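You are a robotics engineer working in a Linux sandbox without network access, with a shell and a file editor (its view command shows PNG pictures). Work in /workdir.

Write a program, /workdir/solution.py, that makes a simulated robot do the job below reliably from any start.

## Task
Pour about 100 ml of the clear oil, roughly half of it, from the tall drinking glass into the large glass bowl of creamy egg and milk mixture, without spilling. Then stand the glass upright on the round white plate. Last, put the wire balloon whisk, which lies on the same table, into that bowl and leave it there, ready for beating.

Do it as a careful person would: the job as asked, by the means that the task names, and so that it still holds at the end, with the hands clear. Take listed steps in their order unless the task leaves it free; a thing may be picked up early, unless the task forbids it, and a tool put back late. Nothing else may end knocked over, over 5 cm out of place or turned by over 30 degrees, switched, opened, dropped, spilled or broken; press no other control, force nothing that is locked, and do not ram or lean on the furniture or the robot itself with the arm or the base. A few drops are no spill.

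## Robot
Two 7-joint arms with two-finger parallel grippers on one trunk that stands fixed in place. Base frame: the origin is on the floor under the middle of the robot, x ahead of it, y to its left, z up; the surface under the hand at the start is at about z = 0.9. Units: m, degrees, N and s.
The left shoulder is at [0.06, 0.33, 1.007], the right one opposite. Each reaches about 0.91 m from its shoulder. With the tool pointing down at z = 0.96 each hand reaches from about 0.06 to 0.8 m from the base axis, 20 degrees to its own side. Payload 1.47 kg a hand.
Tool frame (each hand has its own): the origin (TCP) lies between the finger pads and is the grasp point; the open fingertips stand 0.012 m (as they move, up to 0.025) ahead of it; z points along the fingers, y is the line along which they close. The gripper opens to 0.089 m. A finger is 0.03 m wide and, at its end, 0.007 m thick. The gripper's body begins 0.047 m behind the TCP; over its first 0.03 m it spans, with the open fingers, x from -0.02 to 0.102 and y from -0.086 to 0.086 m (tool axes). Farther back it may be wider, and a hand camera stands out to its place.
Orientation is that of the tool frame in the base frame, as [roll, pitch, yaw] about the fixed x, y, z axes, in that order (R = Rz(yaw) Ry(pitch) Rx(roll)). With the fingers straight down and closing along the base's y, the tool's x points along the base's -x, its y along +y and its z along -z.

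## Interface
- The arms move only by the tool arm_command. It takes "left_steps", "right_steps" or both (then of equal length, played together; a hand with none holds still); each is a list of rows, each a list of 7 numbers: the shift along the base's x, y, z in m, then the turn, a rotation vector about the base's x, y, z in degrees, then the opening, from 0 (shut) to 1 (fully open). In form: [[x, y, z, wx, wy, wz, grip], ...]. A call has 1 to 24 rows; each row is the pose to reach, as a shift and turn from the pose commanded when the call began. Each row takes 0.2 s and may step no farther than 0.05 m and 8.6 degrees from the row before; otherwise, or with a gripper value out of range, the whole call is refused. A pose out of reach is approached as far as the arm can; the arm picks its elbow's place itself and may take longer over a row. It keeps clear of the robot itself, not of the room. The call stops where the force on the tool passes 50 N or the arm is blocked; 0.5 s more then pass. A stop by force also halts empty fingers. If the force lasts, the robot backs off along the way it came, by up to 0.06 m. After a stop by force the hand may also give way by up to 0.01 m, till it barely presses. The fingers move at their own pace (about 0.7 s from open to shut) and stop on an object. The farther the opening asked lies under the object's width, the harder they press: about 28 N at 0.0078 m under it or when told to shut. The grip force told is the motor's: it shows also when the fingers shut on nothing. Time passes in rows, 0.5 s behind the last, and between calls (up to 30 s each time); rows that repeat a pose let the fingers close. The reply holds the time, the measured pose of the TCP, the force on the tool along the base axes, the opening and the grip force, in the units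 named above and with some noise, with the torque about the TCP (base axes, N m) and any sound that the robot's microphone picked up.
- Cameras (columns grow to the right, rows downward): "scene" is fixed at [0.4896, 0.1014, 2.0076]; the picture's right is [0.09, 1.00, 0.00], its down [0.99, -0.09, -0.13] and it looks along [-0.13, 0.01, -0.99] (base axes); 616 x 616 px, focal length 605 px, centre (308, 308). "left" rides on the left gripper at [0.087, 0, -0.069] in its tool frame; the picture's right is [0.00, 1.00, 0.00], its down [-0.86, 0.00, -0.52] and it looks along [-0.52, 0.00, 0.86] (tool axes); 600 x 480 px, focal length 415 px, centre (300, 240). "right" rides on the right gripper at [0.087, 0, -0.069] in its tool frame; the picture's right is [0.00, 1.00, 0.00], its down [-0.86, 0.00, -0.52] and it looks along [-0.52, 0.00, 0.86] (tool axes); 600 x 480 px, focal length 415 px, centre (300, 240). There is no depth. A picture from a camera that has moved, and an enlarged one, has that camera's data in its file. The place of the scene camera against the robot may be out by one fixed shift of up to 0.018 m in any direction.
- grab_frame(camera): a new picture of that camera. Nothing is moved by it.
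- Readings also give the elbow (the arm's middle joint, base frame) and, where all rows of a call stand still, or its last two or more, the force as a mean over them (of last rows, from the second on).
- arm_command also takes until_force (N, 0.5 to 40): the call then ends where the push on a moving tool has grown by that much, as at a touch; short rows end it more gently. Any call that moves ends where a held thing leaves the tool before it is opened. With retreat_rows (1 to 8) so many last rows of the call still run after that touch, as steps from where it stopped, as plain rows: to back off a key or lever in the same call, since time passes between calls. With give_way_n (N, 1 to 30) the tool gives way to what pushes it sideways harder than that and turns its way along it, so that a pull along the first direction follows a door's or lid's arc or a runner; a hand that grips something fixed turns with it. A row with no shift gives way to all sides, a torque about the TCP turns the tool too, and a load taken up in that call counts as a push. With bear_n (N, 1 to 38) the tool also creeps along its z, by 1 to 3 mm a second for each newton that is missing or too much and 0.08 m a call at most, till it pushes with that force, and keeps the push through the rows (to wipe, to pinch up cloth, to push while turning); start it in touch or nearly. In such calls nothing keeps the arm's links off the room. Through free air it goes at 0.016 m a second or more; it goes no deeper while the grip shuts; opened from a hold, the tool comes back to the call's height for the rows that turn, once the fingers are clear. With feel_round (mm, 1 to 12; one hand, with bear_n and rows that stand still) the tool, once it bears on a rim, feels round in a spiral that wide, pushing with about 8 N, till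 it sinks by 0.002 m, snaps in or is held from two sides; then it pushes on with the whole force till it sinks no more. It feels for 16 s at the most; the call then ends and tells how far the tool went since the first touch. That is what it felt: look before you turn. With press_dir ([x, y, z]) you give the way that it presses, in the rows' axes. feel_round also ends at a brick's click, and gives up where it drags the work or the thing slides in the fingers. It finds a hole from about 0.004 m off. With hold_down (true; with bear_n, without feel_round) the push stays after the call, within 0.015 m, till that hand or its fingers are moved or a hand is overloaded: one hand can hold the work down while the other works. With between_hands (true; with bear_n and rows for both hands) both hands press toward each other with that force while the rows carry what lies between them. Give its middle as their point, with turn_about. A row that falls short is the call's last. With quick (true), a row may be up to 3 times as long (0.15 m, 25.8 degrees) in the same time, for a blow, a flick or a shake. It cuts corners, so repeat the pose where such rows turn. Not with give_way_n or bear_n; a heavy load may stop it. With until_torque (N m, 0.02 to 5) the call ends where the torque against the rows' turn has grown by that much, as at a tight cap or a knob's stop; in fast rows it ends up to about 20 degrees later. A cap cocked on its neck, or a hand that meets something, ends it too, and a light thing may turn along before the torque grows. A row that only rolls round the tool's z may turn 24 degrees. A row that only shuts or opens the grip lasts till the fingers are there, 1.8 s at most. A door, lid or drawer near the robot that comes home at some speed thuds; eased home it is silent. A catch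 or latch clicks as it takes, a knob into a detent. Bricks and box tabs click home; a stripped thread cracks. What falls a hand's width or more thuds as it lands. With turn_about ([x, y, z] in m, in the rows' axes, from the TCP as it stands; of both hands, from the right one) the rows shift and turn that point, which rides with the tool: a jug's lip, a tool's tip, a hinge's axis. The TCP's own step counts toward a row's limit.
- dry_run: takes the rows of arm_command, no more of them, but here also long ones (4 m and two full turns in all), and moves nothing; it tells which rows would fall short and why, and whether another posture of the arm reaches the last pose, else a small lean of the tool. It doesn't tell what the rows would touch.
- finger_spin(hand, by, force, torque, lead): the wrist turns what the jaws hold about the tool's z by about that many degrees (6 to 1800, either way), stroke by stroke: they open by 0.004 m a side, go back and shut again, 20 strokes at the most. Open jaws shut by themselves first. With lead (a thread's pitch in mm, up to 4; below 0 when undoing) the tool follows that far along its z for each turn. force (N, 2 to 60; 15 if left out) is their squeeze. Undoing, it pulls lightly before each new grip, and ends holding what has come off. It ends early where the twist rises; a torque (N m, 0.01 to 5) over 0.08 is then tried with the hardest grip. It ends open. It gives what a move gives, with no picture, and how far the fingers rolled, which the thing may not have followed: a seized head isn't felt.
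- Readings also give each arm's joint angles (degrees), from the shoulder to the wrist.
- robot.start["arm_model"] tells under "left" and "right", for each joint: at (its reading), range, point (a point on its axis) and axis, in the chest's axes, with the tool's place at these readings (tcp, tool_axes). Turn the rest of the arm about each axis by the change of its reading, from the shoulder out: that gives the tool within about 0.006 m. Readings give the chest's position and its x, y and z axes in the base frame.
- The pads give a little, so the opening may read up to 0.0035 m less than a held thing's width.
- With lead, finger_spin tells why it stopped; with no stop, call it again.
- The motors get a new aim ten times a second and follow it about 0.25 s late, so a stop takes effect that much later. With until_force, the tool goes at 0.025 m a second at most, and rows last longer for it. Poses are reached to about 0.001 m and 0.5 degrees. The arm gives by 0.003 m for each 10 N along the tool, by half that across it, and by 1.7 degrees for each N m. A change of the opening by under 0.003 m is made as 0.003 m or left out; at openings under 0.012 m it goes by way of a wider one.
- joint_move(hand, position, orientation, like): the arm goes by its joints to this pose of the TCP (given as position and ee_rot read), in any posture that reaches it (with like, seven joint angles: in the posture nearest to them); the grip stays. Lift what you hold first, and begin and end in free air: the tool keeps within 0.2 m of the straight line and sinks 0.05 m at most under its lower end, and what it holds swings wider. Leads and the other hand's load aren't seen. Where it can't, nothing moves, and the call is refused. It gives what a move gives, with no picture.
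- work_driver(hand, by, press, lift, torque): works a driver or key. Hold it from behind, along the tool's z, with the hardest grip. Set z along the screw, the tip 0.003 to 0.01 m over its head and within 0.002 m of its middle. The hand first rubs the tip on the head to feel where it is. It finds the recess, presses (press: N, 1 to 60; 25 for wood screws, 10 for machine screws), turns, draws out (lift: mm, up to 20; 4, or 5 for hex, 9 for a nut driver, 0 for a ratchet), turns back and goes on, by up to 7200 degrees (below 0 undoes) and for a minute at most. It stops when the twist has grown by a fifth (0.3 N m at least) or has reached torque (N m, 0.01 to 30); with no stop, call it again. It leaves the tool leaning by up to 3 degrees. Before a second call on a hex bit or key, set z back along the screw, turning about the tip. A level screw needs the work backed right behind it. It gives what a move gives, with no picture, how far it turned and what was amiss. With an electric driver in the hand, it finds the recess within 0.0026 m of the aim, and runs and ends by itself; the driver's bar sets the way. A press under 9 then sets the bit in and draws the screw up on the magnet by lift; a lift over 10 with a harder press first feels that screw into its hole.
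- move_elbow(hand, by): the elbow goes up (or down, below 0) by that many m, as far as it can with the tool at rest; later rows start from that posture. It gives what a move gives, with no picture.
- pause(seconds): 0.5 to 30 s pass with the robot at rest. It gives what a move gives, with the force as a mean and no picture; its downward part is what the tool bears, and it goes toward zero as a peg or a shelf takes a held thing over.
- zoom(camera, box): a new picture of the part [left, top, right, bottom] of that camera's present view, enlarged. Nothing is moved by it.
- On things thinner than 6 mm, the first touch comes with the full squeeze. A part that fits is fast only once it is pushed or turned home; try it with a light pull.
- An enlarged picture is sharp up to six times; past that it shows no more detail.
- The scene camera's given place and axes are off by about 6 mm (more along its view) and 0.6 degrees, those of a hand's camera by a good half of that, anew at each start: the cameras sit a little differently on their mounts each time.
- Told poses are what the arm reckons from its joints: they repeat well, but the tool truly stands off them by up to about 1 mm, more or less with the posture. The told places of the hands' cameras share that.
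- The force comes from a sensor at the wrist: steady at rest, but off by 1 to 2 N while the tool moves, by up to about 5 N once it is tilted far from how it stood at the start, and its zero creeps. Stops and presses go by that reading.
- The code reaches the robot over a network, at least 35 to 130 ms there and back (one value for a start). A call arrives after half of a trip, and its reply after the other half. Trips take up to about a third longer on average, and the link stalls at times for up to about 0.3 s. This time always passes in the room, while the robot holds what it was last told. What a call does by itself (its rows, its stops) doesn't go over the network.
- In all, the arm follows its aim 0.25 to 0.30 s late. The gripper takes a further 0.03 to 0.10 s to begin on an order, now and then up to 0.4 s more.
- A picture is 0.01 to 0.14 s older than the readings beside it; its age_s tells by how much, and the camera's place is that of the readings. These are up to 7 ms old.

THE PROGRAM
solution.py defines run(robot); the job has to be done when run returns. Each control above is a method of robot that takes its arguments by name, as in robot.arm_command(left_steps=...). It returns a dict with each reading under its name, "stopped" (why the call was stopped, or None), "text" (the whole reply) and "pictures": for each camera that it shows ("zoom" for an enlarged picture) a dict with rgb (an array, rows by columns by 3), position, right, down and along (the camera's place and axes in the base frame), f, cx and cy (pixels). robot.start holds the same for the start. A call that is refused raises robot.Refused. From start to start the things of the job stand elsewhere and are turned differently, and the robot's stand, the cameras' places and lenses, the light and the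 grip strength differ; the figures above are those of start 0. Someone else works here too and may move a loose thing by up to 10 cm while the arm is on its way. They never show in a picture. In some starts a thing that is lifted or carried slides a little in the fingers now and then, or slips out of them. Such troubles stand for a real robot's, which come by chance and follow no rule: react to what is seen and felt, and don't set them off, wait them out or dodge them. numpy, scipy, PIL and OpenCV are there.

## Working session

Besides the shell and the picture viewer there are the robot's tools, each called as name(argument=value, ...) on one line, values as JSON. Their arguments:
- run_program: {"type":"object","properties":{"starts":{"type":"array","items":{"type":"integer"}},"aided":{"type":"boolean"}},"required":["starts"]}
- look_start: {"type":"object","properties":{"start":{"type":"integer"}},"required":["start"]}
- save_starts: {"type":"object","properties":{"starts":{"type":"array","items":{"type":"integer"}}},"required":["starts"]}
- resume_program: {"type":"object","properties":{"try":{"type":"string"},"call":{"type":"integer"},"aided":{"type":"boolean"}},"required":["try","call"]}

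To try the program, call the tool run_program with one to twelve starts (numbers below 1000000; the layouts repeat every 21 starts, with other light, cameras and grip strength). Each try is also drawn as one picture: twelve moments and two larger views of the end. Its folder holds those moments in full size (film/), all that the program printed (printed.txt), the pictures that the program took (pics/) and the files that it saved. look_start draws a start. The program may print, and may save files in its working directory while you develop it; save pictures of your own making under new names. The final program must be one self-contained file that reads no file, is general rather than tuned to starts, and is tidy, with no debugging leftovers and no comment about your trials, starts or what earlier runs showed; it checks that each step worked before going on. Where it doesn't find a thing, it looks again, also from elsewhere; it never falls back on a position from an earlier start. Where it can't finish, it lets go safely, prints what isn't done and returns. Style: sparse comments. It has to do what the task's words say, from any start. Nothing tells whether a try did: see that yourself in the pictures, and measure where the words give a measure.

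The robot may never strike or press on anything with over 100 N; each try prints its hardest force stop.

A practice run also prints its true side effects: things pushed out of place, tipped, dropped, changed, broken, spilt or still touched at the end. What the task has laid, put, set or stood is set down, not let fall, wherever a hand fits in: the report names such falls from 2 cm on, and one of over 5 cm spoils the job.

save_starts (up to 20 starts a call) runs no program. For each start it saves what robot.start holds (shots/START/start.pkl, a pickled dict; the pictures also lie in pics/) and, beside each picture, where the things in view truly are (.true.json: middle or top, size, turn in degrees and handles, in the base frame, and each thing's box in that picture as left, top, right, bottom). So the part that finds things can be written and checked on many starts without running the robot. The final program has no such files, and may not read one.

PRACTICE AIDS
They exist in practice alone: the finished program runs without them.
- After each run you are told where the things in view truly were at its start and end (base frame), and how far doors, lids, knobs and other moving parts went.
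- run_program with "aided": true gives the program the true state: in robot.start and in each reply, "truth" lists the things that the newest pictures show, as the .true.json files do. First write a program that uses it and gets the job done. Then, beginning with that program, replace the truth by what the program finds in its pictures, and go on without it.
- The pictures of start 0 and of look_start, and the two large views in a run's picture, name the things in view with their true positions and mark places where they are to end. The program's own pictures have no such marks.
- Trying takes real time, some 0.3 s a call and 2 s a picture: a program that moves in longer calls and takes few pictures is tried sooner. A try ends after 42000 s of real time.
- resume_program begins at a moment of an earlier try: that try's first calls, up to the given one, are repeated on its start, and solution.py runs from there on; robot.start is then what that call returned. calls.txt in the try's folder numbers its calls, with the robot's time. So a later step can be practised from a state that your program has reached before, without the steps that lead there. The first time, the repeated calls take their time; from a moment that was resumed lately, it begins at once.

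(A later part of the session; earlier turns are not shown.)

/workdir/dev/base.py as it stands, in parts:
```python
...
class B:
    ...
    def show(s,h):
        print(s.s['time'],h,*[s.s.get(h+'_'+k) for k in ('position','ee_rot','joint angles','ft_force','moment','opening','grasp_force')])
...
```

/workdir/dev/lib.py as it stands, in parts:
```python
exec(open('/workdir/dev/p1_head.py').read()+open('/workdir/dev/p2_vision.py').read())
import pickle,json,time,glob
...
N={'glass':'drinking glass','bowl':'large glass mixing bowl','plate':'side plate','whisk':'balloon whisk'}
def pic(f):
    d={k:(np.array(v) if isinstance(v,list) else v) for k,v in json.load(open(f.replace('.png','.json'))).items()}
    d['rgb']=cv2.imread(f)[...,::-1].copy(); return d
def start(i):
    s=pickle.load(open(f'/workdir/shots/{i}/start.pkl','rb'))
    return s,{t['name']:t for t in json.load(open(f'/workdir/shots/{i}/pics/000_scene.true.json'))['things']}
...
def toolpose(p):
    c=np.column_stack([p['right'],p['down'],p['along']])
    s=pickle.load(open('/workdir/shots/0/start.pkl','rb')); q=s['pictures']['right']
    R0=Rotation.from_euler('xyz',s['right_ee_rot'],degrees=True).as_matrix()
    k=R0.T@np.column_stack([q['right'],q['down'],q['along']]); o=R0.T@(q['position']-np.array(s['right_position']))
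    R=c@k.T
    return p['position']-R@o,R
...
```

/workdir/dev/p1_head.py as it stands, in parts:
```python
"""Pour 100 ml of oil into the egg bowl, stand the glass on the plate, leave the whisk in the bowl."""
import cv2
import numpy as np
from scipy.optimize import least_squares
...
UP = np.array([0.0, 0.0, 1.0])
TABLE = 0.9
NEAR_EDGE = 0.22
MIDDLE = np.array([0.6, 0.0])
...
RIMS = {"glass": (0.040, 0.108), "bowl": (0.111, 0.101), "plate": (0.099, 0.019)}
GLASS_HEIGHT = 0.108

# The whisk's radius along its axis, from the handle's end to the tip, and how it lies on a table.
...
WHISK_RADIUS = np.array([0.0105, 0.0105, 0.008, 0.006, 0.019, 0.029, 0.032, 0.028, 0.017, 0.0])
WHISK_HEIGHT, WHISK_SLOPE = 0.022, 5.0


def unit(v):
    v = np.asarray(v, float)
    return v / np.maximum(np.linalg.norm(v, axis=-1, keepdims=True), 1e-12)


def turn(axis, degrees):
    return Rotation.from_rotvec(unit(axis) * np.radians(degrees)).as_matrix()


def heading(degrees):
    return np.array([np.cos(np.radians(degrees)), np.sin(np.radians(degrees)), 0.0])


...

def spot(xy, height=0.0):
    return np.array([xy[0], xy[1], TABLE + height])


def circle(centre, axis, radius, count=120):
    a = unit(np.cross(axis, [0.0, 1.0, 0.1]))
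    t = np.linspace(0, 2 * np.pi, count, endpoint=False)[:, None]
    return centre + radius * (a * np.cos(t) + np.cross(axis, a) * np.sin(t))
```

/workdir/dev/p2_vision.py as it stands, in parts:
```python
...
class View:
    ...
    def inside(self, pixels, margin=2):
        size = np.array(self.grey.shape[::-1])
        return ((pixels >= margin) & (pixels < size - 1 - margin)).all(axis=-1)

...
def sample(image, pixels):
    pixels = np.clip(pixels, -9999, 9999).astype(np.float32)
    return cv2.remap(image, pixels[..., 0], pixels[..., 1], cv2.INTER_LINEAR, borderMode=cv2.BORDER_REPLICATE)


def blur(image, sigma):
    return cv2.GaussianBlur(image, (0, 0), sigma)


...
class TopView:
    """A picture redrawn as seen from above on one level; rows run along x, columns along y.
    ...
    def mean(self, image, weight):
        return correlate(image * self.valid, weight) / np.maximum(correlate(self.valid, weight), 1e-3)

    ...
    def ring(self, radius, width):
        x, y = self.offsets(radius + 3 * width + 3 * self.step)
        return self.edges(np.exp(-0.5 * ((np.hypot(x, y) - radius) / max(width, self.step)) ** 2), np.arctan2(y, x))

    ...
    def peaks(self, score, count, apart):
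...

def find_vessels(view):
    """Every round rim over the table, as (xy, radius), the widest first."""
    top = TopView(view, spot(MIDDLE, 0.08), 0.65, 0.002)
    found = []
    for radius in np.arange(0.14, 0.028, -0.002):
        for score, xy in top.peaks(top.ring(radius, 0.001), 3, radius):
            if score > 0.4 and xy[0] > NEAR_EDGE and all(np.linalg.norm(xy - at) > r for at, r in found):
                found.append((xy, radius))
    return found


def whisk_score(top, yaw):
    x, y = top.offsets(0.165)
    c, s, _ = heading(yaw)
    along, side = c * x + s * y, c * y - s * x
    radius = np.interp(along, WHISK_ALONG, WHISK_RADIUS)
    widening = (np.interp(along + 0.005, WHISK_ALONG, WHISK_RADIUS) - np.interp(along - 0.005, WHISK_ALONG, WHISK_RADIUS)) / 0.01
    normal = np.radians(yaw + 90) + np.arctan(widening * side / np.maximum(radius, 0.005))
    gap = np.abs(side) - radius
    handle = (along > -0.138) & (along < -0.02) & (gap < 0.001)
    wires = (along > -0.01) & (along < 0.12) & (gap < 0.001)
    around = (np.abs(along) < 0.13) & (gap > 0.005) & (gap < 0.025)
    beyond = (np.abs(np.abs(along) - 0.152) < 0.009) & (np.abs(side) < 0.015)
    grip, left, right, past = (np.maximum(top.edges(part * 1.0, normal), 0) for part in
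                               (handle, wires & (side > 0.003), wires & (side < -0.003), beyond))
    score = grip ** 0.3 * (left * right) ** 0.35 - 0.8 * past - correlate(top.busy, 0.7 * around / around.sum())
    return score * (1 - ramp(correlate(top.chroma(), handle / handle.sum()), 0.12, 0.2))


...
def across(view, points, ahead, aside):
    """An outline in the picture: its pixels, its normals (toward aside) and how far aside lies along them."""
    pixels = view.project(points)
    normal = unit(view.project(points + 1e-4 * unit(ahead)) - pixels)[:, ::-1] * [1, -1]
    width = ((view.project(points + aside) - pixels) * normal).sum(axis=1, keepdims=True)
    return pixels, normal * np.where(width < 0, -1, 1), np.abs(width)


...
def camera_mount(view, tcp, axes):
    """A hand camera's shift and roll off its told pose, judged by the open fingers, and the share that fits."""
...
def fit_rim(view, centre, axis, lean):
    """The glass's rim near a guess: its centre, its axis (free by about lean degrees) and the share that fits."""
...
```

```bash
cd /workdir; python3 - <<'E'
p='/workdir/dev/p2_vision.py'; s=open(p).read()
a=s.index("def find_vessels"); b=s.index("def whisk_score")
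s=s[:a]+'''def find_vessels(view):
    """Every round rim over the table, as (xy, radius)."""
    top = TopView(view, spot(MIDDLE, VESSEL_HEIGHT), 0.6, 0.0025)
    rims = [(score, xy, radius) for radius in np.arange(0.04, 0.14, 0.0025)
            for score, xy in top.peaks(top.ring(radius, 0.001), 3, radius)]
    found = []
    for score, xy, radius in sorted(rims, key=lambda rim: -rim[0]):
        if score > 0.42 and xy[0] - radius > NEAR_EDGE and all(distance(xy, at) > max(r, radius) for at, r in found):
            found.append((xy, radius))
    return found


'''+s[b:]
s+='''

def oil_depth(view, centre):
    """How far the oil's surface lies below the rim of the upright glass, or None where it doesn't show."""
    image = blur(view.grey, 0.7)
    depths = np.arange(0.015, 0.085, 0.0005)
    spokes = circle(0, UP, 1, 180)
    rings = (centre - depths[:, None, None] * UP + inner_radius(depths)[:, None, None] * spokes).reshape(-1, 3)
    spokes = np.tile(spokes, (len(depths), 1))
    scores = []
    for dx, dy in product((-0.001, -0.0005, 0, 0.0005, 0.001), repeat=2):
        pixels, normal, _ = across(view, rings + [dx, dy, 0], np.cross(UP, spokes), 0.001 * spokes)
        pixels, normal = pixels.reshape(len(depths), -1, 2), normal.reshape(len(depths), -1, 2)
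        far, out, on, within, deep = (sample(image, pixels + k * normal) for k in (1.5, 1, 0, -1, -1.5))
        strength = np.minimum(np.abs(out - within) + np.abs(2 * on - far - deep), 12)
        shown = view.inside(pixels)
        scores.append((strength * shown).sum(axis=1) / np.maximum(shown.sum(axis=1), 40))
    scores = np.max(scores, axis=0)
    note("oil_depth", depths[scores.argmax()], scores.max(), np.median(scores))
    return depths[scores.argmax()] if scores.max() > 1.25 * np.median(scores) else None
'''
open(p,'w').write(s)
p='/workdir/dev/p1_head.py'; s=open(p).read()
s=s.replace('import cv2\n','from itertools import product\n\nimport cv2\n')
s=s.replace("GLASS_HEIGHT = 0.108\n","VESSEL_HEIGHT = 0.09\nGLASS_HEIGHT, GLASS_DEPTH = 0.108, 0.099\n")
s=s.replace('''def spot(xy''','''def distance(a, b):
    return float(np.linalg.norm(np.subtract(a[:2], b[:2])))


def spot(xy''')
s+='''def inner_radius(depth):
    return 0.0396 - 0.085 * depth


def oil_volume(depth, tilt=0.0):
    """The ml in the glass, tilted by so many degrees, with the oil's surface this far below the lip."""
    down = (np.arange(200) + 0.5) * GLASS_DEPTH / 200
    radius = inner_radius(down)
    cos, sin = np.cos(np.radians(tilt)), max(np.sin(np.radians(tilt)), 1e-6)
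    chord = np.clip((inner_radius(0) - (down * cos - depth) / sin) / radius, -1, 1)
    area = radius ** 2 * (np.arccos(chord) - chord * np.sqrt(1 - chord ** 2))
    return 1e6 * GLASS_DEPTH * area.mean()


'''
open(p,'w').write(s)
E
sed -i "1i note=print" dev/lib.py
cat > /tmp/lv.py <<'E'
exec(open('dev/lib.py').read())
P='runs/005_start0/pics/'
p=pic(P+'003_right.png'); m,sh=camera_mount(View(p),*toolpose(p)); print(m,sh)
for k,n in enumerate(['003','006','008','010','138','015','023','127','131']):
    p=pic(P+n+'_right.png'); v=View(p,m); tcp,R=toolpose(p)
    c=np.array([.55,-.07,1.008]) if k<4 else np.array([.43,-.21,1.013]) if k==4 else tcp+0.004*unit(R[:,2]*[1,1,0])+UP*0.043
    c,a,s=fit_rim(v,c,UP,0.1); print(n,c,a,s); t=time.time()
    d=oil_depth(v,c); print(d and oil_volume(d),time.time()-t)
for t in (45,50,55,58,60,62,65,70): print(t,oil_volume(0,t).round(),oil_volume(-0.002,t).round())
E
timeout 500 python3 -u /tmp/lv.py
```

```text
[ 0.0006 -0.0011 -0.0015 -0.2861] 1.0
003 [ 0.5499 -0.0705  1.0061] [ 0.0003 -0.      1.    ] 0.9916666666666667
oil_depth 0.03900000000000002 9.049965413411458 6.7086296929253475
214.4917531612831 0.23145675659179688
006 [ 0.5511 -0.0699  1.007 ] [ 0.0032 -0.0017  1.    ] 0.9083333333333333
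oil_depth 0.04000000000000002 10.53372802734375 5.506109280056424
210.40839218819613 0.2288825511932373
008 [ 0.5509 -0.0702  1.0071] [ 0.0029 -0.0027  1.    ] 0.95
oil_depth 0.04000000000000002 10.203861490885417 5.442788357204861
210.40839218819613 0.24178147315979004
010 [ 0.5511 -0.0709  1.0071] [0.0077 0.0052 1.    ] 0.8686868686868687
oil_depth 0.03950000000000002 9.676775517354486 3.4442082847036968
212.44770187169513 0.2519533634185791
138 [ 0.4314 -0.2099  1.0132] [0.0045 0.0004 1.    ] 0.775
oil_depth 0.07650000000000005 9.16476779513889 5.582694668240017
72.27036328225628 0.2346785068511963
015 [ 0.5518 -0.071   1.0073] [0.008 0.003 1.   ] 0.85
oil_depth 0.03950000000000002 9.320479543585526 3.796791203329542
212.44770187169513 0.20251011848449707
023 [ 0.5521 -0.0703  1.147 ] [0.0119 0.006  0.9999] 0.92
oil_depth 0.03950000000000002 10.66793295494596 4.544919827778347
212.44770187169513 0.16730928421020508
127 [ 0.4317 -0.2095  1.1474] [0.0068 0.0049 1.    ] 0.93
oil_depth 0.07650000000000005 11.076163668592438 4.177308272387279
72.27036328225628 0.17200636863708496
131 [ 0.4319 -0.2097  1.0369] [0.0141 0.004  0.9999] 0.97
oil_depth 0.07700000000000005 10.841206013655462 4.092324352495318
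70.57098205986729 0.17885470390319824
45 219.0 231.0
50 190.0 203.0
55 157.0 171.0
58 135.0 149.0
60 121.0 134.0
62 107.0 120.0
65 87.0 99.0
70 57.0 68.0
```

```bash
cd /workdir; cat > dev/p3_arm.py <<'E'


# ---------------------------------------------------------------- planning

# Balls (x, y, z, radius) that stand for the hand, in the tool frame.
HAND = np.array([(0, 0.047, 0, 0.015), (0, -0.047, 0, 0.015), (0, 0.066, -0.07, 0.022), (0, -0.066, -0.07, 0.022),
                 (0, 0, -0.09, 0.04), (-0.035, 0, -0.095, 0.022), (0.087, 0, -0.085, 0.03),
                 (0, 0, -0.15, 0.045), (0, 0, -0.2, 0.045), (0, 0, -0.25, 0.05)])
# Postures from which the search for an arm's first pose sets out.
SEEDS = np.array([(20, -10, 0, 110, 0, 100, -130), (20, -10, 0, 110, 0, 100, 130), (20, -10, 0, 110, 0, 100, 0),
                  (0, -10, 5, 140, 100, 60, -130), (0, -10, 5, 140, -100, 60, 130),
                  (0, -10, 5, 140, -80, -60, 50), (0, -10, 5, 140, 80, -60, -50)], float)


def facing(yaw, pitch):
    """Tool axes with the fingers toward yaw and pitch degrees below level, the camera on top."""
    return turn(UP, yaw) @ turn([0, 1, 0], pitch) @ np.array([[0, 0, 1], [0, -1, 0], [1, 0, 0]])


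def downward(yaw, lean=0.0):
    """Tool axes with the fingers down, leaning toward yaw, and the camera looking that way."""
    return facing(yaw + 180, 90 + lean)


def swing(start, goal):
    """The least turn that takes one direction to another."""
    normal = np.cross(start, goal)
    return turn(normal, np.degrees(np.arctan2(np.linalg.norm(normal), start @ goal)))


def twist(start, goal):
    return Rotation.from_matrix(goal @ np.swapaxes(start, -1, -2)).as_rotvec()


class Arm:
    """An arm's kinematics, for many postures at once."""

    def __init__(self, start, hand):
        model = start["arm_model"][hand]
        chest, axes = np.array(start["chest position"]), np.array(start["chest axes"])
        self.at, self.range = np.array(model["at"]), np.array(model["range"])
        self.points, self.axes = chest + np.array(model["point"]) @ axes, unit(np.array(model["axis"]) @ axes)
        self.tcp, self.tool = chest + np.array(model["tcp"]) @ axes, (np.array(model["tool_axes"]) @ axes).T

    def forward(self, joints):
        """The tool's places and axes, and each joint's point and axis."""
        rotation, shift = np.tile(np.eye(3), (len(joints), 1, 1)), np.zeros((len(joints), 3))
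        points, axes = [], []
        for point, axis, angle in zip(self.points, self.axes, np.radians(joints - self.at).T):
            points.append(rotation @ point + shift)
            axes.append(rotation @ axis)
            rotation = rotation @ Rotation.from_rotvec(angle[:, None] * axis).as_matrix()
            shift = points[-1] - rotation @ point
        return rotation @ self.tcp + shift, rotation @ self.tool, np.stack(points, 1), np.stack(axes, 1)

    def follow(self, joints, place, tool, rounds):
        """Step toward the poses by the least joint motion, as the arm itself does."""
        for _ in range(rounds):
            tcp, now, points, axes = self.forward(joints)
            miss = np.hstack([place - tcp, 0.3 * twist(now, tool)])
            jacobian = np.dstack([np.cross(axes, tcp[:, None] - points), 0.3 * axes])
            square = np.swapaxes(jacobian, 1, 2) @ jacobian + 1e-5 * np.eye(6)
            step = np.degrees(jacobian @ np.linalg.solve(square, miss[..., None]))[..., 0]
            step *= np.minimum(1, 20 / (np.abs(step).max(axis=1, keepdims=True) + 1e-9))
            joints = np.clip(joints + step, *self.range.T)
        return joints, np.linalg.norm(miss, axis=1), np.sqrt(np.linalg.eigvalsh(square)[:, 0])

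    def room(self, joints, obstacles):
        """The least gap between the hand or forearm and the table or upright cylinders (x, y, radius, top)."""
        tcp, tool, points, _ = self.forward(joints)
        forearm = [points[:, 3] + share * (points[:, 5] - points[:, 3]) for share in (0, 0.33, 0.66, 1)]
        balls = np.hstack([tcp[:, None] + HAND[:, :3] @ np.swapaxes(tool, 1, 2), np.stack(forearm, 1)])
        beside = np.linalg.norm(balls[:, :, None, :2] - obstacles[:, :2], axis=-1) - obstacles[:, 2]
        above = balls[..., 2:] - obstacles[:, 3]
        gaps = np.minimum(np.hypot(np.maximum(beside, 0), np.maximum(above, 0)).min(axis=2), balls[..., 2] - TABLE)
        return (gaps - np.r_[HAND[:, 3], np.full(4, 0.06)]).min(axis=1)

    def plan(self, joints, stages, obstacles, jump=False):
        """Choose one route (a list of poses) from each stage, so that the arm keeps away from its limits,
        from stretched or folded postures and from obstacles. With jump, the first pose may be taken in any posture.
        Gives the workable choices, the best first, as (cost, first posture, route numbers)."""
        now = np.array([joints], float)
        joints = first = np.vstack([now, SEEDS]) if jump else now
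        cost, chosen = np.zeros(len(joints)), np.zeros((len(joints), 0), int)
        for routes in stages:
            old, new = np.divmod(np.arange(len(joints) * len(routes)), len(routes))
            joints, first, cost, chosen = joints[old], first[old], cost[old], np.column_stack([chosen[old], new])
            least = np.full((4, len(joints)), np.inf)
            for poses in zip(*routes):
                place, tool = (np.array(part)[new] for part in zip(*poses))
                if jump:
                    joints = first = self.follow(joints, place, tool, 25)[0]
                    cost, jump = cost + np.linalg.norm(first - now, axis=1) / 1000, False
                tcp, axes = self.forward(joints)[:2]
                spin = twist(axes, tool)
                count = int(max(np.linalg.norm(place - tcp, axis=1).max() / 0.05, np.linalg.norm(spin, axis=1).max() / 0.25)) + 1
                for share in np.arange(1, count + 1) / count:
                    before = joints
                    joints, miss, ease = self.follow(joints, tcp + share * (place - tcp),
                                                     Rotation.from_rotvec(share * spin).as_matrix() @ axes, 3)
                    cost = cost + np.linalg.norm(joints - before, axis=1) / 500
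                    slack = np.minimum(joints - self.range[:, 0], self.range[:, 1] - joints).min(axis=1)
                    least = np.minimum(least, [(slack - 4) / 6, (ease - 0.01) / 0.015, self.room(joints, obstacles) / 0.01,
                                               np.where(miss < 0.004, np.inf, 0)])
            cost = cost + (1 / np.maximum(least, 1e-9)).sum(axis=0)
            keep = [i for i in np.argsort(cost)[:60] if cost[i] < 20]
            if not keep:
                return []
            joints, first, cost, chosen = joints[keep], first[keep], cost[keep], chosen[keep]
        return list(zip(cost, first, chosen))


@dataclass
class Hold:
    """A held thing in the tool frame: the glass's rim or the whisk's middle, and the thing's axis."""
    name: str
    hand: str
    point: np.ndarray
    axis: np.ndarray
    width: float = 0.0

    def pose(self, point, tool):
        return point - tool @ self.point, tool

    def place(self, pose):
        return pose[0] + pose[1] @ self.point, pose[1] @ self.axis


def glass_hold(hand):
    tool = facing(0, GLASS_PITCH)
    return Hold("glass", hand, tool.T @ [0.005, 0, 0.043], tool.T @ UP)


def upright(hold, rim, yaw):
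    """The pose that has the held glass upright with its rim at that point."""
    tool = facing(yaw, GLASS_PITCH)
    return hold.pose(rim, swing(tool @ hold.axis, UP) @ tool)


def pouring(hold, bowl, yaw, side, tilt):
    """The pose that has the held glass tilted to one side, its lip over the bowl's middle and all just above the rim."""
    tip = turn(heading(yaw), side * tilt)
    out = side * np.cross(heading(yaw), UP)
    tcp, tool = hold.pose(-tip @ out * RIMS["glass"][0], tip @ upright(hold, UP, yaw)[1])
    foot = tip @ (-GLASS_HEIGHT * UP - 0.006 * out)
    lowest = min(0, foot[2], tcp[2] + (HAND[:, :3] @ tool[2] - HAND[:, 3]).min())
    return tcp + spot(bowl, RIMS["bowl"][1] + 0.018 - lowest), tool


def glass_approach(hand, rim, yaw):
    """From above and behind the glass to the grasp."""
    return [upright(glass_hold(hand), rim - back * heading(yaw) + up * UP, yaw)
            for back, up in ((0.13, 0.2), (0.13, 0.09), (0.12, 0), (0.06, 0), (0, 0))]


def carried(hold, xy, yaw):
    return upright(hold, spot(xy, CARRY_HEIGHT + GLASS_HEIGHT), yaw)


def pour_route(hold, bowl, yaw, side):
    tilts = [pouring(hold, bowl, yaw, side, tilt) for tilt in (0, 35, 72, 35, 0)]
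    over = carried(hold, hold.place(tilts[0])[0], yaw)
    return [over, *tilts, over]


def stand_route(hold, xy, yaw):
    """Down onto the plate, back from the glass and up."""
    rim = spot(xy, PLATE_FLOOR + GLASS_HEIGHT)
    return [carried(hold, xy, yaw)] + [upright(hold, rim - back * heading(yaw) + up * UP, yaw)
                                       for back, up in ((0, 0), (0.1, 0.01), (0.1, 0.2))]


def whisk_approach(middle, yaw, lean):
    """From a view of the whole whisk down to the end of its handle."""
    grasp = spot(middle, 0.03) + WHISK_GRASP * heading(yaw)
    return [(grasp + 0.22 * UP, downward(yaw)), (grasp + 0.08 * UP, downward(yaw, lean)), (grasp, downward(yaw, lean))]


def whisk_hold(hand, middle, yaw, pose):
    axis = heading(yaw) * np.cos(np.radians(WHISK_SLOPE)) + UP * np.sin(np.radians(WHISK_SLOPE))
    return Hold("whisk", hand, pose[1].T @ (spot(middle, WHISK_HEIGHT) - pose[0]), pose[1].T @ axis)


def leaning(hold, bowl, yaw, height):
    """The pose that has the whisk slanting as it rests in the bowl, with its balloon so high over the table."""
    axis = turn(np.cross(UP, heading(yaw)), WHISK_LEAN) @ heading(yaw)
    tool = swing(downward(yaw) @ hold.axis, axis) @ downward(yaw)
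    return hold.pose(spot(bowl, height) + 0.04 * heading(yaw) - BALLOON * axis, tool)


def whisk_route(hold, bowl, yaw):
    over, rest = leaning(hold, bowl, yaw, 0.17), leaning(hold, bowl, yaw, BALLOON_REST)
    return [over, rest, (rest[0] - 0.09 * rest[1][:, 2], rest[1])]
E
python3 - <<'E'
p='/workdir/dev/p1_head.py'; s=open(p).read()
s=s.replace("from itertools import product\n","from dataclasses import dataclass\nfrom itertools import product\n")
s=s.replace("GLASS_HEIGHT, GLASS_DEPTH = 0.108, 0.099\n","GLASS_HEIGHT, GLASS_DEPTH, PLATE_FLOOR = 0.108, 0.099, 0.006\nGLASS_PITCH, CARRY_HEIGHT = 15.0, 0.135\n")
s=s.replace("WHISK_HEIGHT, WHISK_SLOPE = 0.022, 5.0\n","WHISK_HEIGHT, WHISK_SLOPE = 0.022, 5.0\nWHISK_GRASP, BALLOON = -0.105, 0.1\nWHISK_LEAN, BALLOON_REST = 25.0, 0.048\n")
open(p,'w').write(s)
p='/workdir/dev/lib.py'; s=open(p).read()
s=s.replace("open('/workdir/dev/p2_vision.py').read())","open('/workdir/dev/p2_vision.py').read()+open('/workdir/dev/p3_arm.py').read())")
open(p,'w').write(s)
E
cat > /tmp/pl.py <<'E'
exec(open('dev/lib.py').read())
import sys
np.set_printoptions(precision=2)
for i in range(int(sys.argv[1]),21,2):
    s,T=start(i); c=lambda n:np.array(T[N[n]]['centre'][:2])
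    g,b,p,w=c('glass'),c('bowl'),c('plate'),c('whisk')
    for hand in ('right','left'):
        t=time.time(); sg=1 if hand=='left' else -1
        ob=np.array([(*b,.114,1.003),(*p,.1,.919),(*(g+[.14,-.245]),.1,.99),(0,0,.06,2),(0.06,-sg*.33,.12,2),(.22,-sg*.38,.12,2)])
        arm=Arm(s,hand); h=glass_hold(hand)
        Y=range(-105,106,15)
        PO=list(product(Y,(1,-1)))
        r=arm.plan(s[hand+'_joint angles'],[[glass_approach(hand,spot(g,.108),y)+[carried(h,g,y)] for y in Y],[pour_route(h,b,*o) for o in PO],[stand_route(h,p,y) for y in Y]],ob,True)
        if r: co,q,(a,o,e)=r[0]; print(i,g,hand,'%.2f'%co,q.round(),Y[a],PO[o],Y[e],len(r),round(time.time()-t,1))
        else: print(i,g,hand,None,round(time.time()-t,1))
        t=time.time();Y=range(-180,180,15); out=[]
        for lean in (0,12,24):
            ap=whisk_approach(w,0,lean); h=whisk_hold(hand,w,0,ap[-1])
            r=arm.plan(s[hand+'_joint angles'],[[ap+[(ap[-1][0]+.17*UP,ap[-1][1])]],[whisk_route(h,b,y) for y in Y]],ob,True)
            if r: out.append((lean,round(r[0][0],2),r[0][1].round().tolist(),Y[r[0][2][1]]))
        print('     whisk',hand,out,round(time.time()-t,1))
E
(timeout 550 python3 -u /tmp/pl.py 0 > /tmp/o0 2>&1 & timeout 550 python3 -u /tmp/pl.py 1 > /tmp/o1 2>&1; wait); cat /tmp/o0 /tmp/o1 | cut -c1-260
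```

```text
0 [ 0.55 -0.07] right 3.49 [ 40. -20.  23. 129. -73.  70. 107.] -15 (0, -1) -45 60 7.2
     whisk right [] 0.3
0 [ 0.55 -0.07] left 3.55 [ 40. -11.  26. 121. -79.  61. 107.] 0 (30, 1) -30 60 2.7
     whisk left [(0, np.float64(3.74), [49.0, -47.0, -37.0, 113.0, -27.0, 106.0, -166.0], 120), (12, np.float64(3.8), [49.0, -47.0, -37.0, 113.0, -27.0, 106.0, -166.0], 30), (24, np.float64(3.68), [49.0, -47.0, -37.0, 113.0, -27.0, 106.0, -166.0], 15)] 0.9
2 [ 0.6  -0.07] right 3.46 [ 36. -14.  20. 125. -77.  66. 107.] -15 (0, -1) -60 60 5.3
     whisk right [] 0.1
2 [ 0.6  -0.07] left 3.37 [ 38.  -6.  23. 117. -83.  57. 106.] 0 (30, 1) -15 60 2.0
     whisk left [(12, np.float64(5.11), [-8.0, -22.0, -7.0, 109.0, -2.0, 94.0, 166.0], -45), (24, np.float64(4.19), [-8.0, -22.0, -7.0, 109.0, -2.0, 94.0, 166.0], -45)] 0.4
4 [ 0.7  -0.07] right 3.50 [ 17.  -2.  29. 113. -84.  58. 106.] -15 (0, -1) -60 60 4.1
     whisk right [] 0.2
4 [ 0.7  -0.07] left 3.38 [ 21.   5.  31. 106. -90.  50. 104.] 0 (30, 1) -15 60 2.6
     whisk left [] 0.4
6 [ 0.5  -0.02] right 4.04 [ 47.   9.  34. 100. -73. 106. 114.] -30 (0, -1) -60 60 6.0
     whisk right [] 0.2
6 [ 0.5  -0.02] left 5.00 [ 42. -40.  12. 146. -80.  33.  98.] -15 (30, 1) -45 50 1.5
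     whisk left [(0, np.float64(2.81), [62.0, -67.0, -35.0, 113.0, -39.0, 122.0, -157.0], -180), (12, np.float64(2.88), [-11.0, -37.0, -13.0, 118.0, -8.0, 98.0, 158.0], -75), (24, np.float64(3.57), [-11.0, -37.0, -13.0, 118.0, -8.0, 98.0, 158.0], -45)] 0.6
8 [ 0.55 -0.02] right 3.50 [ 41. -10.  27. 120. -74.  76. 109.] -15 (0, -1) -60 60 5.7
     whisk right [] 0.2
8 [ 0.55 -0.02] left 3.73 [ 39. -21.  22. 130. -78.  55. 105.] 0 (30, 1) -30 60 2.5
     whisk left [(0, np.float64(2.76), [71.0, -63.0, -41.0, 108.0, -43.0, 120.0, -156.0], 60), (12, np.float64(2.77), [71.0, -63.0, -41.0, 108.0, -43.0, 120.0, -156.0], 0), (24, np.float64(3.07), [-10.0, -28.0, -12.0, 113.0, -6.0, 95.0, 159.0], -45)] 0.5
10 [ 0.5  -0.07] right 3.97 [ 45. -43.  16. 148. -72.  52.  98.] 0 (0, -1) -60 60 4.9
     whisk right [] 0.1
10 [ 0.5  -0.07] left 4.72 [ 27. -34.  28. 139. -75.  30. 100.] -15 (30, 1) -45 53 2.2
     whisk left [(0, np.float64(2.87), [49.0, -57.0, -32.0, 118.0, -28.0, 112.0, -161.0], 105), (12, np.float64(2.93), [49.0, -57.0, -32.0, 118.0, -28.0, 112.0, -161.0], 45), (24, np.float64(3.35), [49.0, -57.0, -32.0, 118.0, -28.0, 112.0, -161.0], 15)] 0.5
12 [ 0.55 -0.22] right 3.78 [ -14.  -21.  -17.  130.   70.   83. -109.] 60 (90, 1) 60 60 4.4
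     whisk right [] 0.3
12 [ 0.55 -0.22] left 4.54 [ 18.  18.  64. 107.  74. -56. -71.] -30 (-60, -1) -90 60 3.1
     whisk left [(24, np.float64(3.58), [45.0, -37.0, -21.0, 116.0, -13.0, 99.0, -154.0], 0)] 0.8
14 [ 0.6  -0.17] right 3.59 [ 33. -31.  11. 140. -79.  53. 103.] -15 (-15, -1) -60 60 7.7
     whisk right [] 0.3
14 [ 0.6  -0.17] left 3.79 [ 44.  13.  28.  97. -87.  70. 104.] 0 (15, 1) -45 60 3.9
     whisk left [(24, np.float64(3.85), [40.0, -29.0, -27.0, 110.0, -13.0, 96.0, -166.0], 0)] 0.6
16 [ 0.55 -0.07] right 3.50 [ 40. -20.  23. 129. -73.  70. 107.] -15 (0, -1) -45 60 5.2
     whisk right [] 0.1
16 [ 0.55 -0.07] left 3.55 [ 40. -11.  26. 121. -79.  61. 107.] 0 (30, 1) -30 60 1.7
     whisk left [(0, np.float64(3.34), [52.0, -48.0, -37.0, 113.0, -28.0, 107.0, -164.0], 120), (12, np.float64(3.4), [52.0, -48.0, -37.0, 113.0, -28.0, 107.0, -164.0], 30), (24, np.float64(3.28), [52.0, -48.0, -37.0, 113.0, -28.0, 107.0, -164.0], 15)] 0.5
18 [ 0.55 -0.07] right 3.49 [ 40. -20.  23. 129. -73.  70. 107.] -15 (0, -1) -45 60 5.3
     whisk right [] 0.1
18 [ 0.55 -0.07] left 3.55 [ 40. -11.  26. 121. -79.  61. 107.] 0 (30, 1) -30 60 1.7
     whisk left [(0, np.float64(3.26), [52.0, -49.0, -38.0, 113.0, -29.0, 107.0, -164.0], 120), (12, np.float64(3.33), [52.0, -49.0, -38.0, 113.0, -29.0, 107.0, -164.0], 30), (24, np.float64(3.2), [52.0, -49.0, -38.0, 113.0, -29.0, 107.0, -164.0], 15)] 0.5
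20 [ 0.55 -0.02] right 3.49 [ 41. -10.  27. 120. -74.  76. 109.] -15 (0, -1) -60 60 4.7
     whisk right [] 0.1
20 [ 0.55 -0.02] left 3.74 [ 39. -21.  22. 130. -78.  54. 105.] 0 (30, 1) -30 60 1.5
     whisk left [(0, np.float64(2.96), [66.0, -60.0, -42.0, 108.0, -40.0, 117.0, -160.0], 45), (12, np.float64(3.02), [-10.0, -28.0, -12.0, 113.0, -6.0, 95.0, 159.0], -60), (24, np.float64(3.06), [-10.0, -28.0, -12.0, 113.0, -6.0, 95.0, 159.0], -45)] 0.4
1 [ 0.65 -0.17] right 3.54 [ 29. -23.   9. 134. -84.  49. 105.] -15 (-15, -1) -75 60 7.1
     whisk right [] 0.2
1 [ 0.65 -0.17] left 3.48 [ 28.  20.  43.  92. -94.  70. 102.] 0 (30, 1) -30 60 3.7
     whisk left [] 0.4
3 [ 0.6  -0.02] right 3.34 [ 38.  -5.  24. 116. -78.  72. 108.] -15 (0, -1) -45 60 5.6
     whisk right [] 0.3
3 [ 0.6  -0.02] left 3.46 [ 36. -15.  19. 126. -83.  50. 106.] 0 (30, 1) -15 60 3.4
     whisk left [(0, np.float64(4.21), [-10.0, -19.0, -11.0, 106.0, -4.0, 93.0, 160.0], -120), (12, np.float64(3.42), [-10.0, -19.0, -11.0, 106.0, -4.0, 93.0, 160.0], -45), (24, np.float64(3.12), [-10.0, -19.0, -11.0, 106.0, -4.0, 93.0, 160.0], -45)] 0.7
5 [ 0.6  -0.07] right 3.46 [ 36. -14.  20. 125. -77.  66. 107.] -15 (0, -1) -60 60 6.2
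     whisk right [] 0.2
5 [ 0.6  -0.07] left 3.36 [ 38.  -6.  23. 117. -83.  57. 106.] 0 (30, 1) -15 60 1.9
     whisk left [(12, np.float64(5.13), [-8.0, -22.0, -6.0, 109.0, -2.0, 94.0, 166.0], -45), (24, np.float64(3.13), [70.0, -49.0, -47.0, 105.0, -36.0, 109.0, -158.0], 30)] 0.4
7 [ 0.7  -0.17] right 3.54 [ 26. -15.   7. 126. -88.  46. 106.] -15 (-15, -1) -75 60 4.7
     whisk right [] 0.1
7 [ 0.7  -0.17] left 3.54 [ 28.  25.  40.  85. -96.  67. 100.] 0 (30, 1) -30 60 2.9
     whisk left [] 0.2
9 [ 0.55 -0.07] right 3.50 [ 40. -20.  23. 129. -73.  70. 107.] -15 (0, -1) -45 60 4.2
     whisk right [] 0.1
9 [ 0.55 -0.07] left 3.54 [ 40. -11.  27. 121. -79.  61. 107.] 0 (30, 1) -30 60 1.6
     whisk left [(0, np.float64(2.83), [62.0, -55.0, -39.0, 112.0, -34.0, 112.0, -157.0], -180), (12, np.float64(2.92), [62.0, -55.0, -39.0, 112.0, -34.0, 112.0, -157.0], 30), (24, np.float64(2.88), [62.0, -55.0, -39.0, 112.0, -34.0, 112.0, -157.0], 30)] 0.5
11 [ 0.7  -0.07] right 3.37 [ 17.  -2.  29. 113. -84.  58. 106.] -15 (0, -1) -60 60 4.4
     whisk right [] 0.2
11 [ 0.7  -0.07] left 3.39 [ 21.   6.  31. 106. -90.  51. 104.] 0 (30, 1) -15 60 2.9
     whisk left [] 0.5
13 [ 0.55 -0.07] right 3.50 [ 40. -20.  23. 129. -73.  70. 107.] -15 (0, -1) -45 60 4.2
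     whisk right [] 0.1
13 [ 0.55 -0.07] left 3.55 [ 40. -11.  26. 121. -79.  61. 107.] 0 (30, 1) -30 60 1.7
     whisk left [(0, np.float64(3.66), [49.0, -47.0, -37.0, 113.0, -27.0, 106.0, -166.0], 120), (12, np.float64(3.73), [49.0, -47.0, -37.0, 113.0, -27.0, 106.0, -166.0], 30), (24, np.float64(3.61), [49.0, -47.0, -37.0, 113.0, -27.0, 106.0, -166.0], 15)] 0.5
15 [ 0.6  -0.07] right 3.46 [ 36. -15.  20. 125. -77.  65. 107.] -15 (0, -1) -60 60 5.5
     whisk right [] 0.1
15 [ 0.6  -0.07] left 3.36 [ 38.  -6.  23. 117. -83.  57. 106.] 0 (30, 1) -15 60 2.8
     whisk left [(12, np.float64(5.16), [-8.0, -22.0, -6.0, 109.0, -2.0, 94.0, 166.0], -45), (24, np.float64(4.2), [-8.0, -22.0, -6.0, 109.0, -2.0, 94.0, 166.0], -45)] 0.6
17 [ 0.6  -0.07] right 3.46 [ 36. -15.  20. 125. -77.  65. 107.] -15 (0, -1) -60 60 5.9
     whisk right [] 0.3
17 [ 0.6  -0.07] left 3.37 [ 38.  -6.  23. 117. -83.  57. 106.] 0 (30, 1) -15 60 3.4
     whisk left [(12, np.float64(5.12), [-8.0, -22.0, -6.0, 109.0, -2.0, 94.0, 166.0], -45), (24, np.float64(4.19), [-8.0, -22.0, -6.0, 109.0, -2.0, 94.0, 166.0], -45)] 0.7
19 [ 0.6  -0.07] right 3.46 [ 36. -15.  20. 125. -77.  66. 107.] -15 (0, -1) -60 60 6.3
     whisk right [] 0.3
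19 [ 0.6  -0.07] left 3.37 [ 38.  -6.  23. 117. -83.  57. 106.] 0 (30, 1) -15 60 2.4
     whisk left [(12, np.float64(5.1), [-8.0, -22.0, -6.0, 109.0, -2.0, 94.0, 166.0], -45), (24, np.float64(4.19), [-8.0, -22.0, -6.0, 109.0, -2.0, 94.0, 166.0], -60)] 0.5
```

```bash
cd /workdir; python3 - <<'E'
p='/workdir/dev/p3_arm.py'; s=open(p).read()
a=s.index("def downward"); b=s.index("def swing")
s=s[:a]+s[b:]
a=s.index("def whisk_approach"); b=s.index("def whisk_hold")
s=s[:a]+'''def overlook(xy, yaw, height):
    """The pose that has the hand's camera looking straight down on a place."""
    return spot(xy, height - 0.1) - 0.04 * heading(yaw), facing(yaw, 59)


def whisk_approach(middle, yaw, pitch):
    """From a view of the whole whisk down to the end of its handle."""
    grasp = spot(middle, 0.032) + WHISK_GRASP * heading(yaw)
    return [overlook(middle, yaw, 0.36)] + [(grasp + up * UP, facing(yaw, pitch)) for up in (0.13, 0.05, 0)]


'''+s[b:]
s=s.replace("tool = swing(downward(yaw) @ hold.axis, axis) @ downward(yaw)","tool = swing(facing(yaw, 80) @ hold.axis, axis) @ facing(yaw, 80)")
open(p,'w').write(s)
E
cat > /tmp/pl.py <<'E'
exec(open('dev/lib.py').read())
import sys
np.set_printoptions(precision=2)
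for i in range(int(sys.argv[1]),21,2):
    s,T=start(i); c=lambda n:np.array(T[N[n]]['centre'][:2])
    g,b,p,w=c('glass'),c('bowl'),c('plate'),c('whisk')
    for hand,db in (('left',0),('left',0.1)):
        t=time.time(); sg=1 if hand=='left' else -1; b=b+[db,0]
        ob=np.array([(*b,.114,1.003),(*p,.1,.919),(*(g+[.14,-.245]),.1,.99),(0,0,.06,2),(0.06,-sg*.33,.12,2),(.22,-sg*.38,.12,2)])
        arm=Arm(s,hand)
        t=time.time();Y=range(-180,180,15); out=[]
        for lean in (35,45,60,75):
            ap=whisk_approach(w,0,lean); h=whisk_hold(hand,w,0,ap[-1])
            r=arm.plan(s[hand+'_joint angles'],[[ap+[(ap[-1][0]+.17*UP,ap[-1][1])]],[whisk_route(h,b,y) for y in Y]],ob,True)
            if r: out.append((lean,float(round(r[0][0],2)),r[0][1].round().astype(int).tolist(),Y[r[0][2][1]]))
        print(i,b,hand,out,round(time.time()-t,1))
E
(timeout 550 python3 -u /tmp/pl.py 0 > /tmp/o0 2>&1 & timeout 550 python3 -u /tmp/pl.py 1 > /tmp/o1 2>&1; wait); cat /tmp/o0 /tmp/o1 | cut -c1-260; python3 -c "
import pickle;s=pickle.load(open('/workdir/shots/0/start.pkl','rb'));print(s['arm_model']['left']['range'])"
```

```text
0 [0.6  0.15] left [(35, 19.96, [53, -29, -45, 102, 155, -69, -171], 15), (60, 3.17, [36, -57, -32, 131, -33, 70, 13], -15), (75, 2.42, [8, -47, -19, 133, -10, 62, -6], -30)] 1.2
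0 [0.7  0.15] left [(60, 3.45, [36, -57, -32, 131, -33, 70, 13], 0)] 1.2
2 [0.65 0.15] left [(45, 4.51, [35, -46, -35, 126, -29, 63, 9], -15), (60, 2.63, [35, -46, -35, 126, -29, 63, 9], 0), (75, 2.54, [9, -37, -19, 128, -8, 57, -7], -15)] 0.8
2 [0.75 0.15] left [(45, 4.68, [35, -46, -35, 126, -29, 63, 9], 0), (60, 5.74, [9, -37, -19, 128, -8, 57, -7], -15)] 0.8
4 [0.75 0.15] left [(35, 3.08, [39, -23, -43, 113, -16, 53, 0], 0), (45, 2.82, [32, -21, -38, 113, -11, 53, -3], -15), (60, 6.9, [10, -17, -21, 113, 0, 52, -11], -15)] 1.0
4 [0.85 0.15] left [(35, 3.34, [39, -23, -43, 113, -16, 53, 0], -15)] 1.1
6 [0.55 0.2 ] left [(35, 3.47, [-45, -17, 1, 104, -158, -71, 133], -15), (60, 2.94, [36, -69, -33, 132, -38, 80, 10], -15), (75, 2.33, [26, -64, -31, 133, -31, 74, 3], -15)] 1.0
6 [0.65 0.2 ] left [(60, 3.1, [36, -69, -33, 132, -38, 80, 10], 0), (75, 2.64, [6, -55, -24, 134, -14, 67, -12], -15)] 1.0
8 [0.6 0.2] left [(35, 4.96, [-43, -10, 6, 97, -159, -69, 140], -45), (45, 4.82, [35, -58, -37, 128, -35, 71, 7], -15), (60, 2.57, [35, -58, -37, 128, -35, 71, 7], 0), (75, 2.27, [8, -45, -25, 130, -11, 62, -13], -15)] 1.1
8 [0.7 0.2] left [(45, 4.95, [35, -58, -37, 128, -35, 71, 7], 0), (60, 2.82, [35, -58, -37, 128, -35, 71, 7], 0)] 1.1
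10 [0.55 0.15] left [(35, 4.05, [-46, -23, 8, 109, -157, -70, 139], -15), (60, 9.96, [37, -68, -28, 135, -36, 79, 16], -15), (75, 2.55, [37, -68, -28, 135, -36, 79, 16], 0)] 0.9
10 [0.65 0.15] left [(60, 10.14, [37, -68, -28, 135, -36, 79, 16], 0), (75, 3.02, [28, -64, -26, 136, -29, 74, 10], -15)] 0.9
12 [0.6 0. ] left [(35, 7.44, [-51, -27, 37, 104, -156, -68, 164], -30), (60, 7.83, [-33, -54, 24, 134, 28, 67, -16], -60), (75, 3.64, [13, -46, -1, 135, -8, 61, 14], -30)] 1.0
12 [0.7 0. ] left [] 1.1
14 [0.65 0.05] left [(60, 3.06, [36, -42, -24, 129, -26, 61, 21], -15)] 1.2
14 [0.75 0.05] left [] 1.3
16 [0.6  0.15] left [(35, 19.66, [53, -29, -45, 102, 155, -69, -171], 15), (60, 3.18, [36, -57, -32, 131, -33, 70, 13], -15), (75, 2.42, [8, -47, -19, 133, -10, 62, -6], -30)] 1.4
16 [0.7  0.15] left [(60, 3.45, [36, -57, -32, 131, -33, 70, 13], 0)] 1.3
18 [0.6  0.15] left [(60, 3.16, [36, -57, -32, 131, -33, 70, 13], -15), (75, 2.42, [8, -47, -19, 133, -10, 62, -6], -30)] 0.8
18 [0.7  0.15] left [(60, 3.44, [36, -57, -32, 131, -33, 70, 13], 0)] 0.8
20 [0.6 0.2] left [(35, 4.94, [-43, -10, 6, 97, -159, -69, 140], -45), (45, 4.76, [35, -58, -37, 128, -35, 71, 7], -15), (60, 2.57, [35, -58, -37, 128, -35, 71, 7], 0), (75, 2.27, [8, -45, -25, 130, -11, 62, -13], -15)] 0.8
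20 [0.7 0.2] left [(45, 4.89, [35, -58, -37, 128, -35, 71, 7], 0), (60, 2.82, [35, -58, -37, 128, -35, 71, 7], 0)] 0.8
1 [0.7  0.05] left [(45, 3.99, [34, -31, -25, 123, -21, 56, 16], -15), (60, 3.0, [11, -28, -9, 124, -7, 53, 5], -30)] 0.4
1 [0.8  0.05] left [(45, 5.37, [34, -31, -25, 123, -21, 56, 16], -15)] 0.5
3 [0.65 0.2 ] left [(35, 4.3, [34, -45, -40, 124, -28, 63, 2], -15), (45, 3.04, [35, -46, -40, 124, -29, 63, 3], 0), (60, 2.42, [34, -45, -40, 124, -28, 63, 2], 0), (75, 2.34, [9, -35, -25, 125, -7, 57, -14], -15)] 0.9
3 [0.75 0.2 ] left [(35, 4.41, [34, -45, -40, 124, -28, 63, 2], 0), (45, 3.19, [35, -46, -40, 124, -29, 63, 3], 0), (60, 3.09, [9, -35, -25, 125, -7, 57, -14], -15)] 0.9
5 [0.65 0.15] left [(45, 4.52, [35, -46, -35, 127, -29, 63, 9], -15), (60, 2.62, [35, -46, -35, 127, -29, 63, 9], 0), (75, 2.53, [9, -37, -19, 128, -8, 57, -7], -15)] 0.6
5 [0.75 0.15] left [(45, 4.68, [35, -46, -35, 127, -29, 63, 9], 0), (60, 5.7, [9, -37, -19, 128, -8, 57, -7], -15)] 0.6
7 [0.75 0.05] left [(35, 3.37, [-1, -18, 1, 116, 0, 51, 0], -30), (45, 3.14, [-1, -18, 1, 116, 0, 51, 0], -30)] 0.6
7 [0.85 0.05] left [(35, 3.94, [-1, -18, 1, 116, 0, 51, 0], -15)] 0.6
9 [0.6  0.15] left [(35, 19.32, [53, -29, -44, 102, 155, -69, -171], 15), (60, 3.16, [36, -57, -32, 131, -33, 70, 13], -15), (75, 2.42, [8, -47, -19, 133, -10, 62, -6], -30)] 1.2
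9 [0.7  0.15] left [(60, 3.44, [36, -57, -32, 131, -33, 70, 13], 0)] 1.0
11 [0.75 0.15] left [(35, 3.09, [39, -23, -43, 113, -16, 53, 0], 0), (45, 2.83, [32, -21, -38, 113, -11, 53, -3], -15), (60, 7.0, [10, -17, -21, 114, 0, 52, -11], -15)] 0.7
11 [0.85 0.15] left [(35, 3.35, [39, -23, -43, 113, -16, 53, 0], -15)] 0.8
13 [0.6  0.15] left [(60, 3.17, [36, -57, -32, 131, -33, 70, 13], -15), (75, 2.42, [8, -47, -19, 133, -10, 62, -6], -30)] 1.1
13 [0.7  0.15] left [(60, 3.45, [36, -57, -32, 131, -33, 70, 13], 0)] 0.9
15 [0.65 0.15] left [(45, 4.53, [35, -46, -35, 127, -29, 63, 9], -15), (60, 2.63, [35, -46, -35, 127, -29, 63, 9], 0), (75, 2.54, [9, -37, -19, 128, -8, 57, -7], -15)] 0.6
15 [0.75 0.15] left [(45, 4.69, [35, -46, -35, 127, -29, 63, 9], 0), (60, 6.17, [9, -37, -19, 128, -8, 57, -7], -15)] 0.9
17 [0.65 0.15] left [(45, 4.58, [35, -46, -35, 127, -29, 63, 9], -15), (60, 2.62, [35, -46, -35, 127, -29, 63, 9], 0), (75, 2.53, [9, -37, -19, 128, -8, 57, -7], -15)] 1.3
17 [0.75 0.15] left [(45, 4.74, [35, -46, -35, 127, -29, 63, 9], 0), (60, 5.53, [9, -37, -19, 128, -8, 57, -7], -15)] 1.3
19 [0.65 0.15] left [(45, 4.61, [35, -46, -35, 127, -29, 63, 9], -15), (60, 2.63, [35, -46, -35, 127, -29, 63, 9], 0), (75, 2.53, [9, -37, -19, 128, -8, 57, -7], -15)] 1.3
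19 [0.75 0.15] left [(45, 4.77, [35, -46, -35, 127, -29, 63, 9], 0), (60, 5.41, [9, -37, -19, 128, -8, 57, -7], -15)] 1.3
[[-175.0, 175.0], [-116.0, 118.0], [-175.0, 175.0], [-3.0, 181.0], [-175.0, 175.0], [-95.0, 178.0], [-175.0, 175.0]]
```

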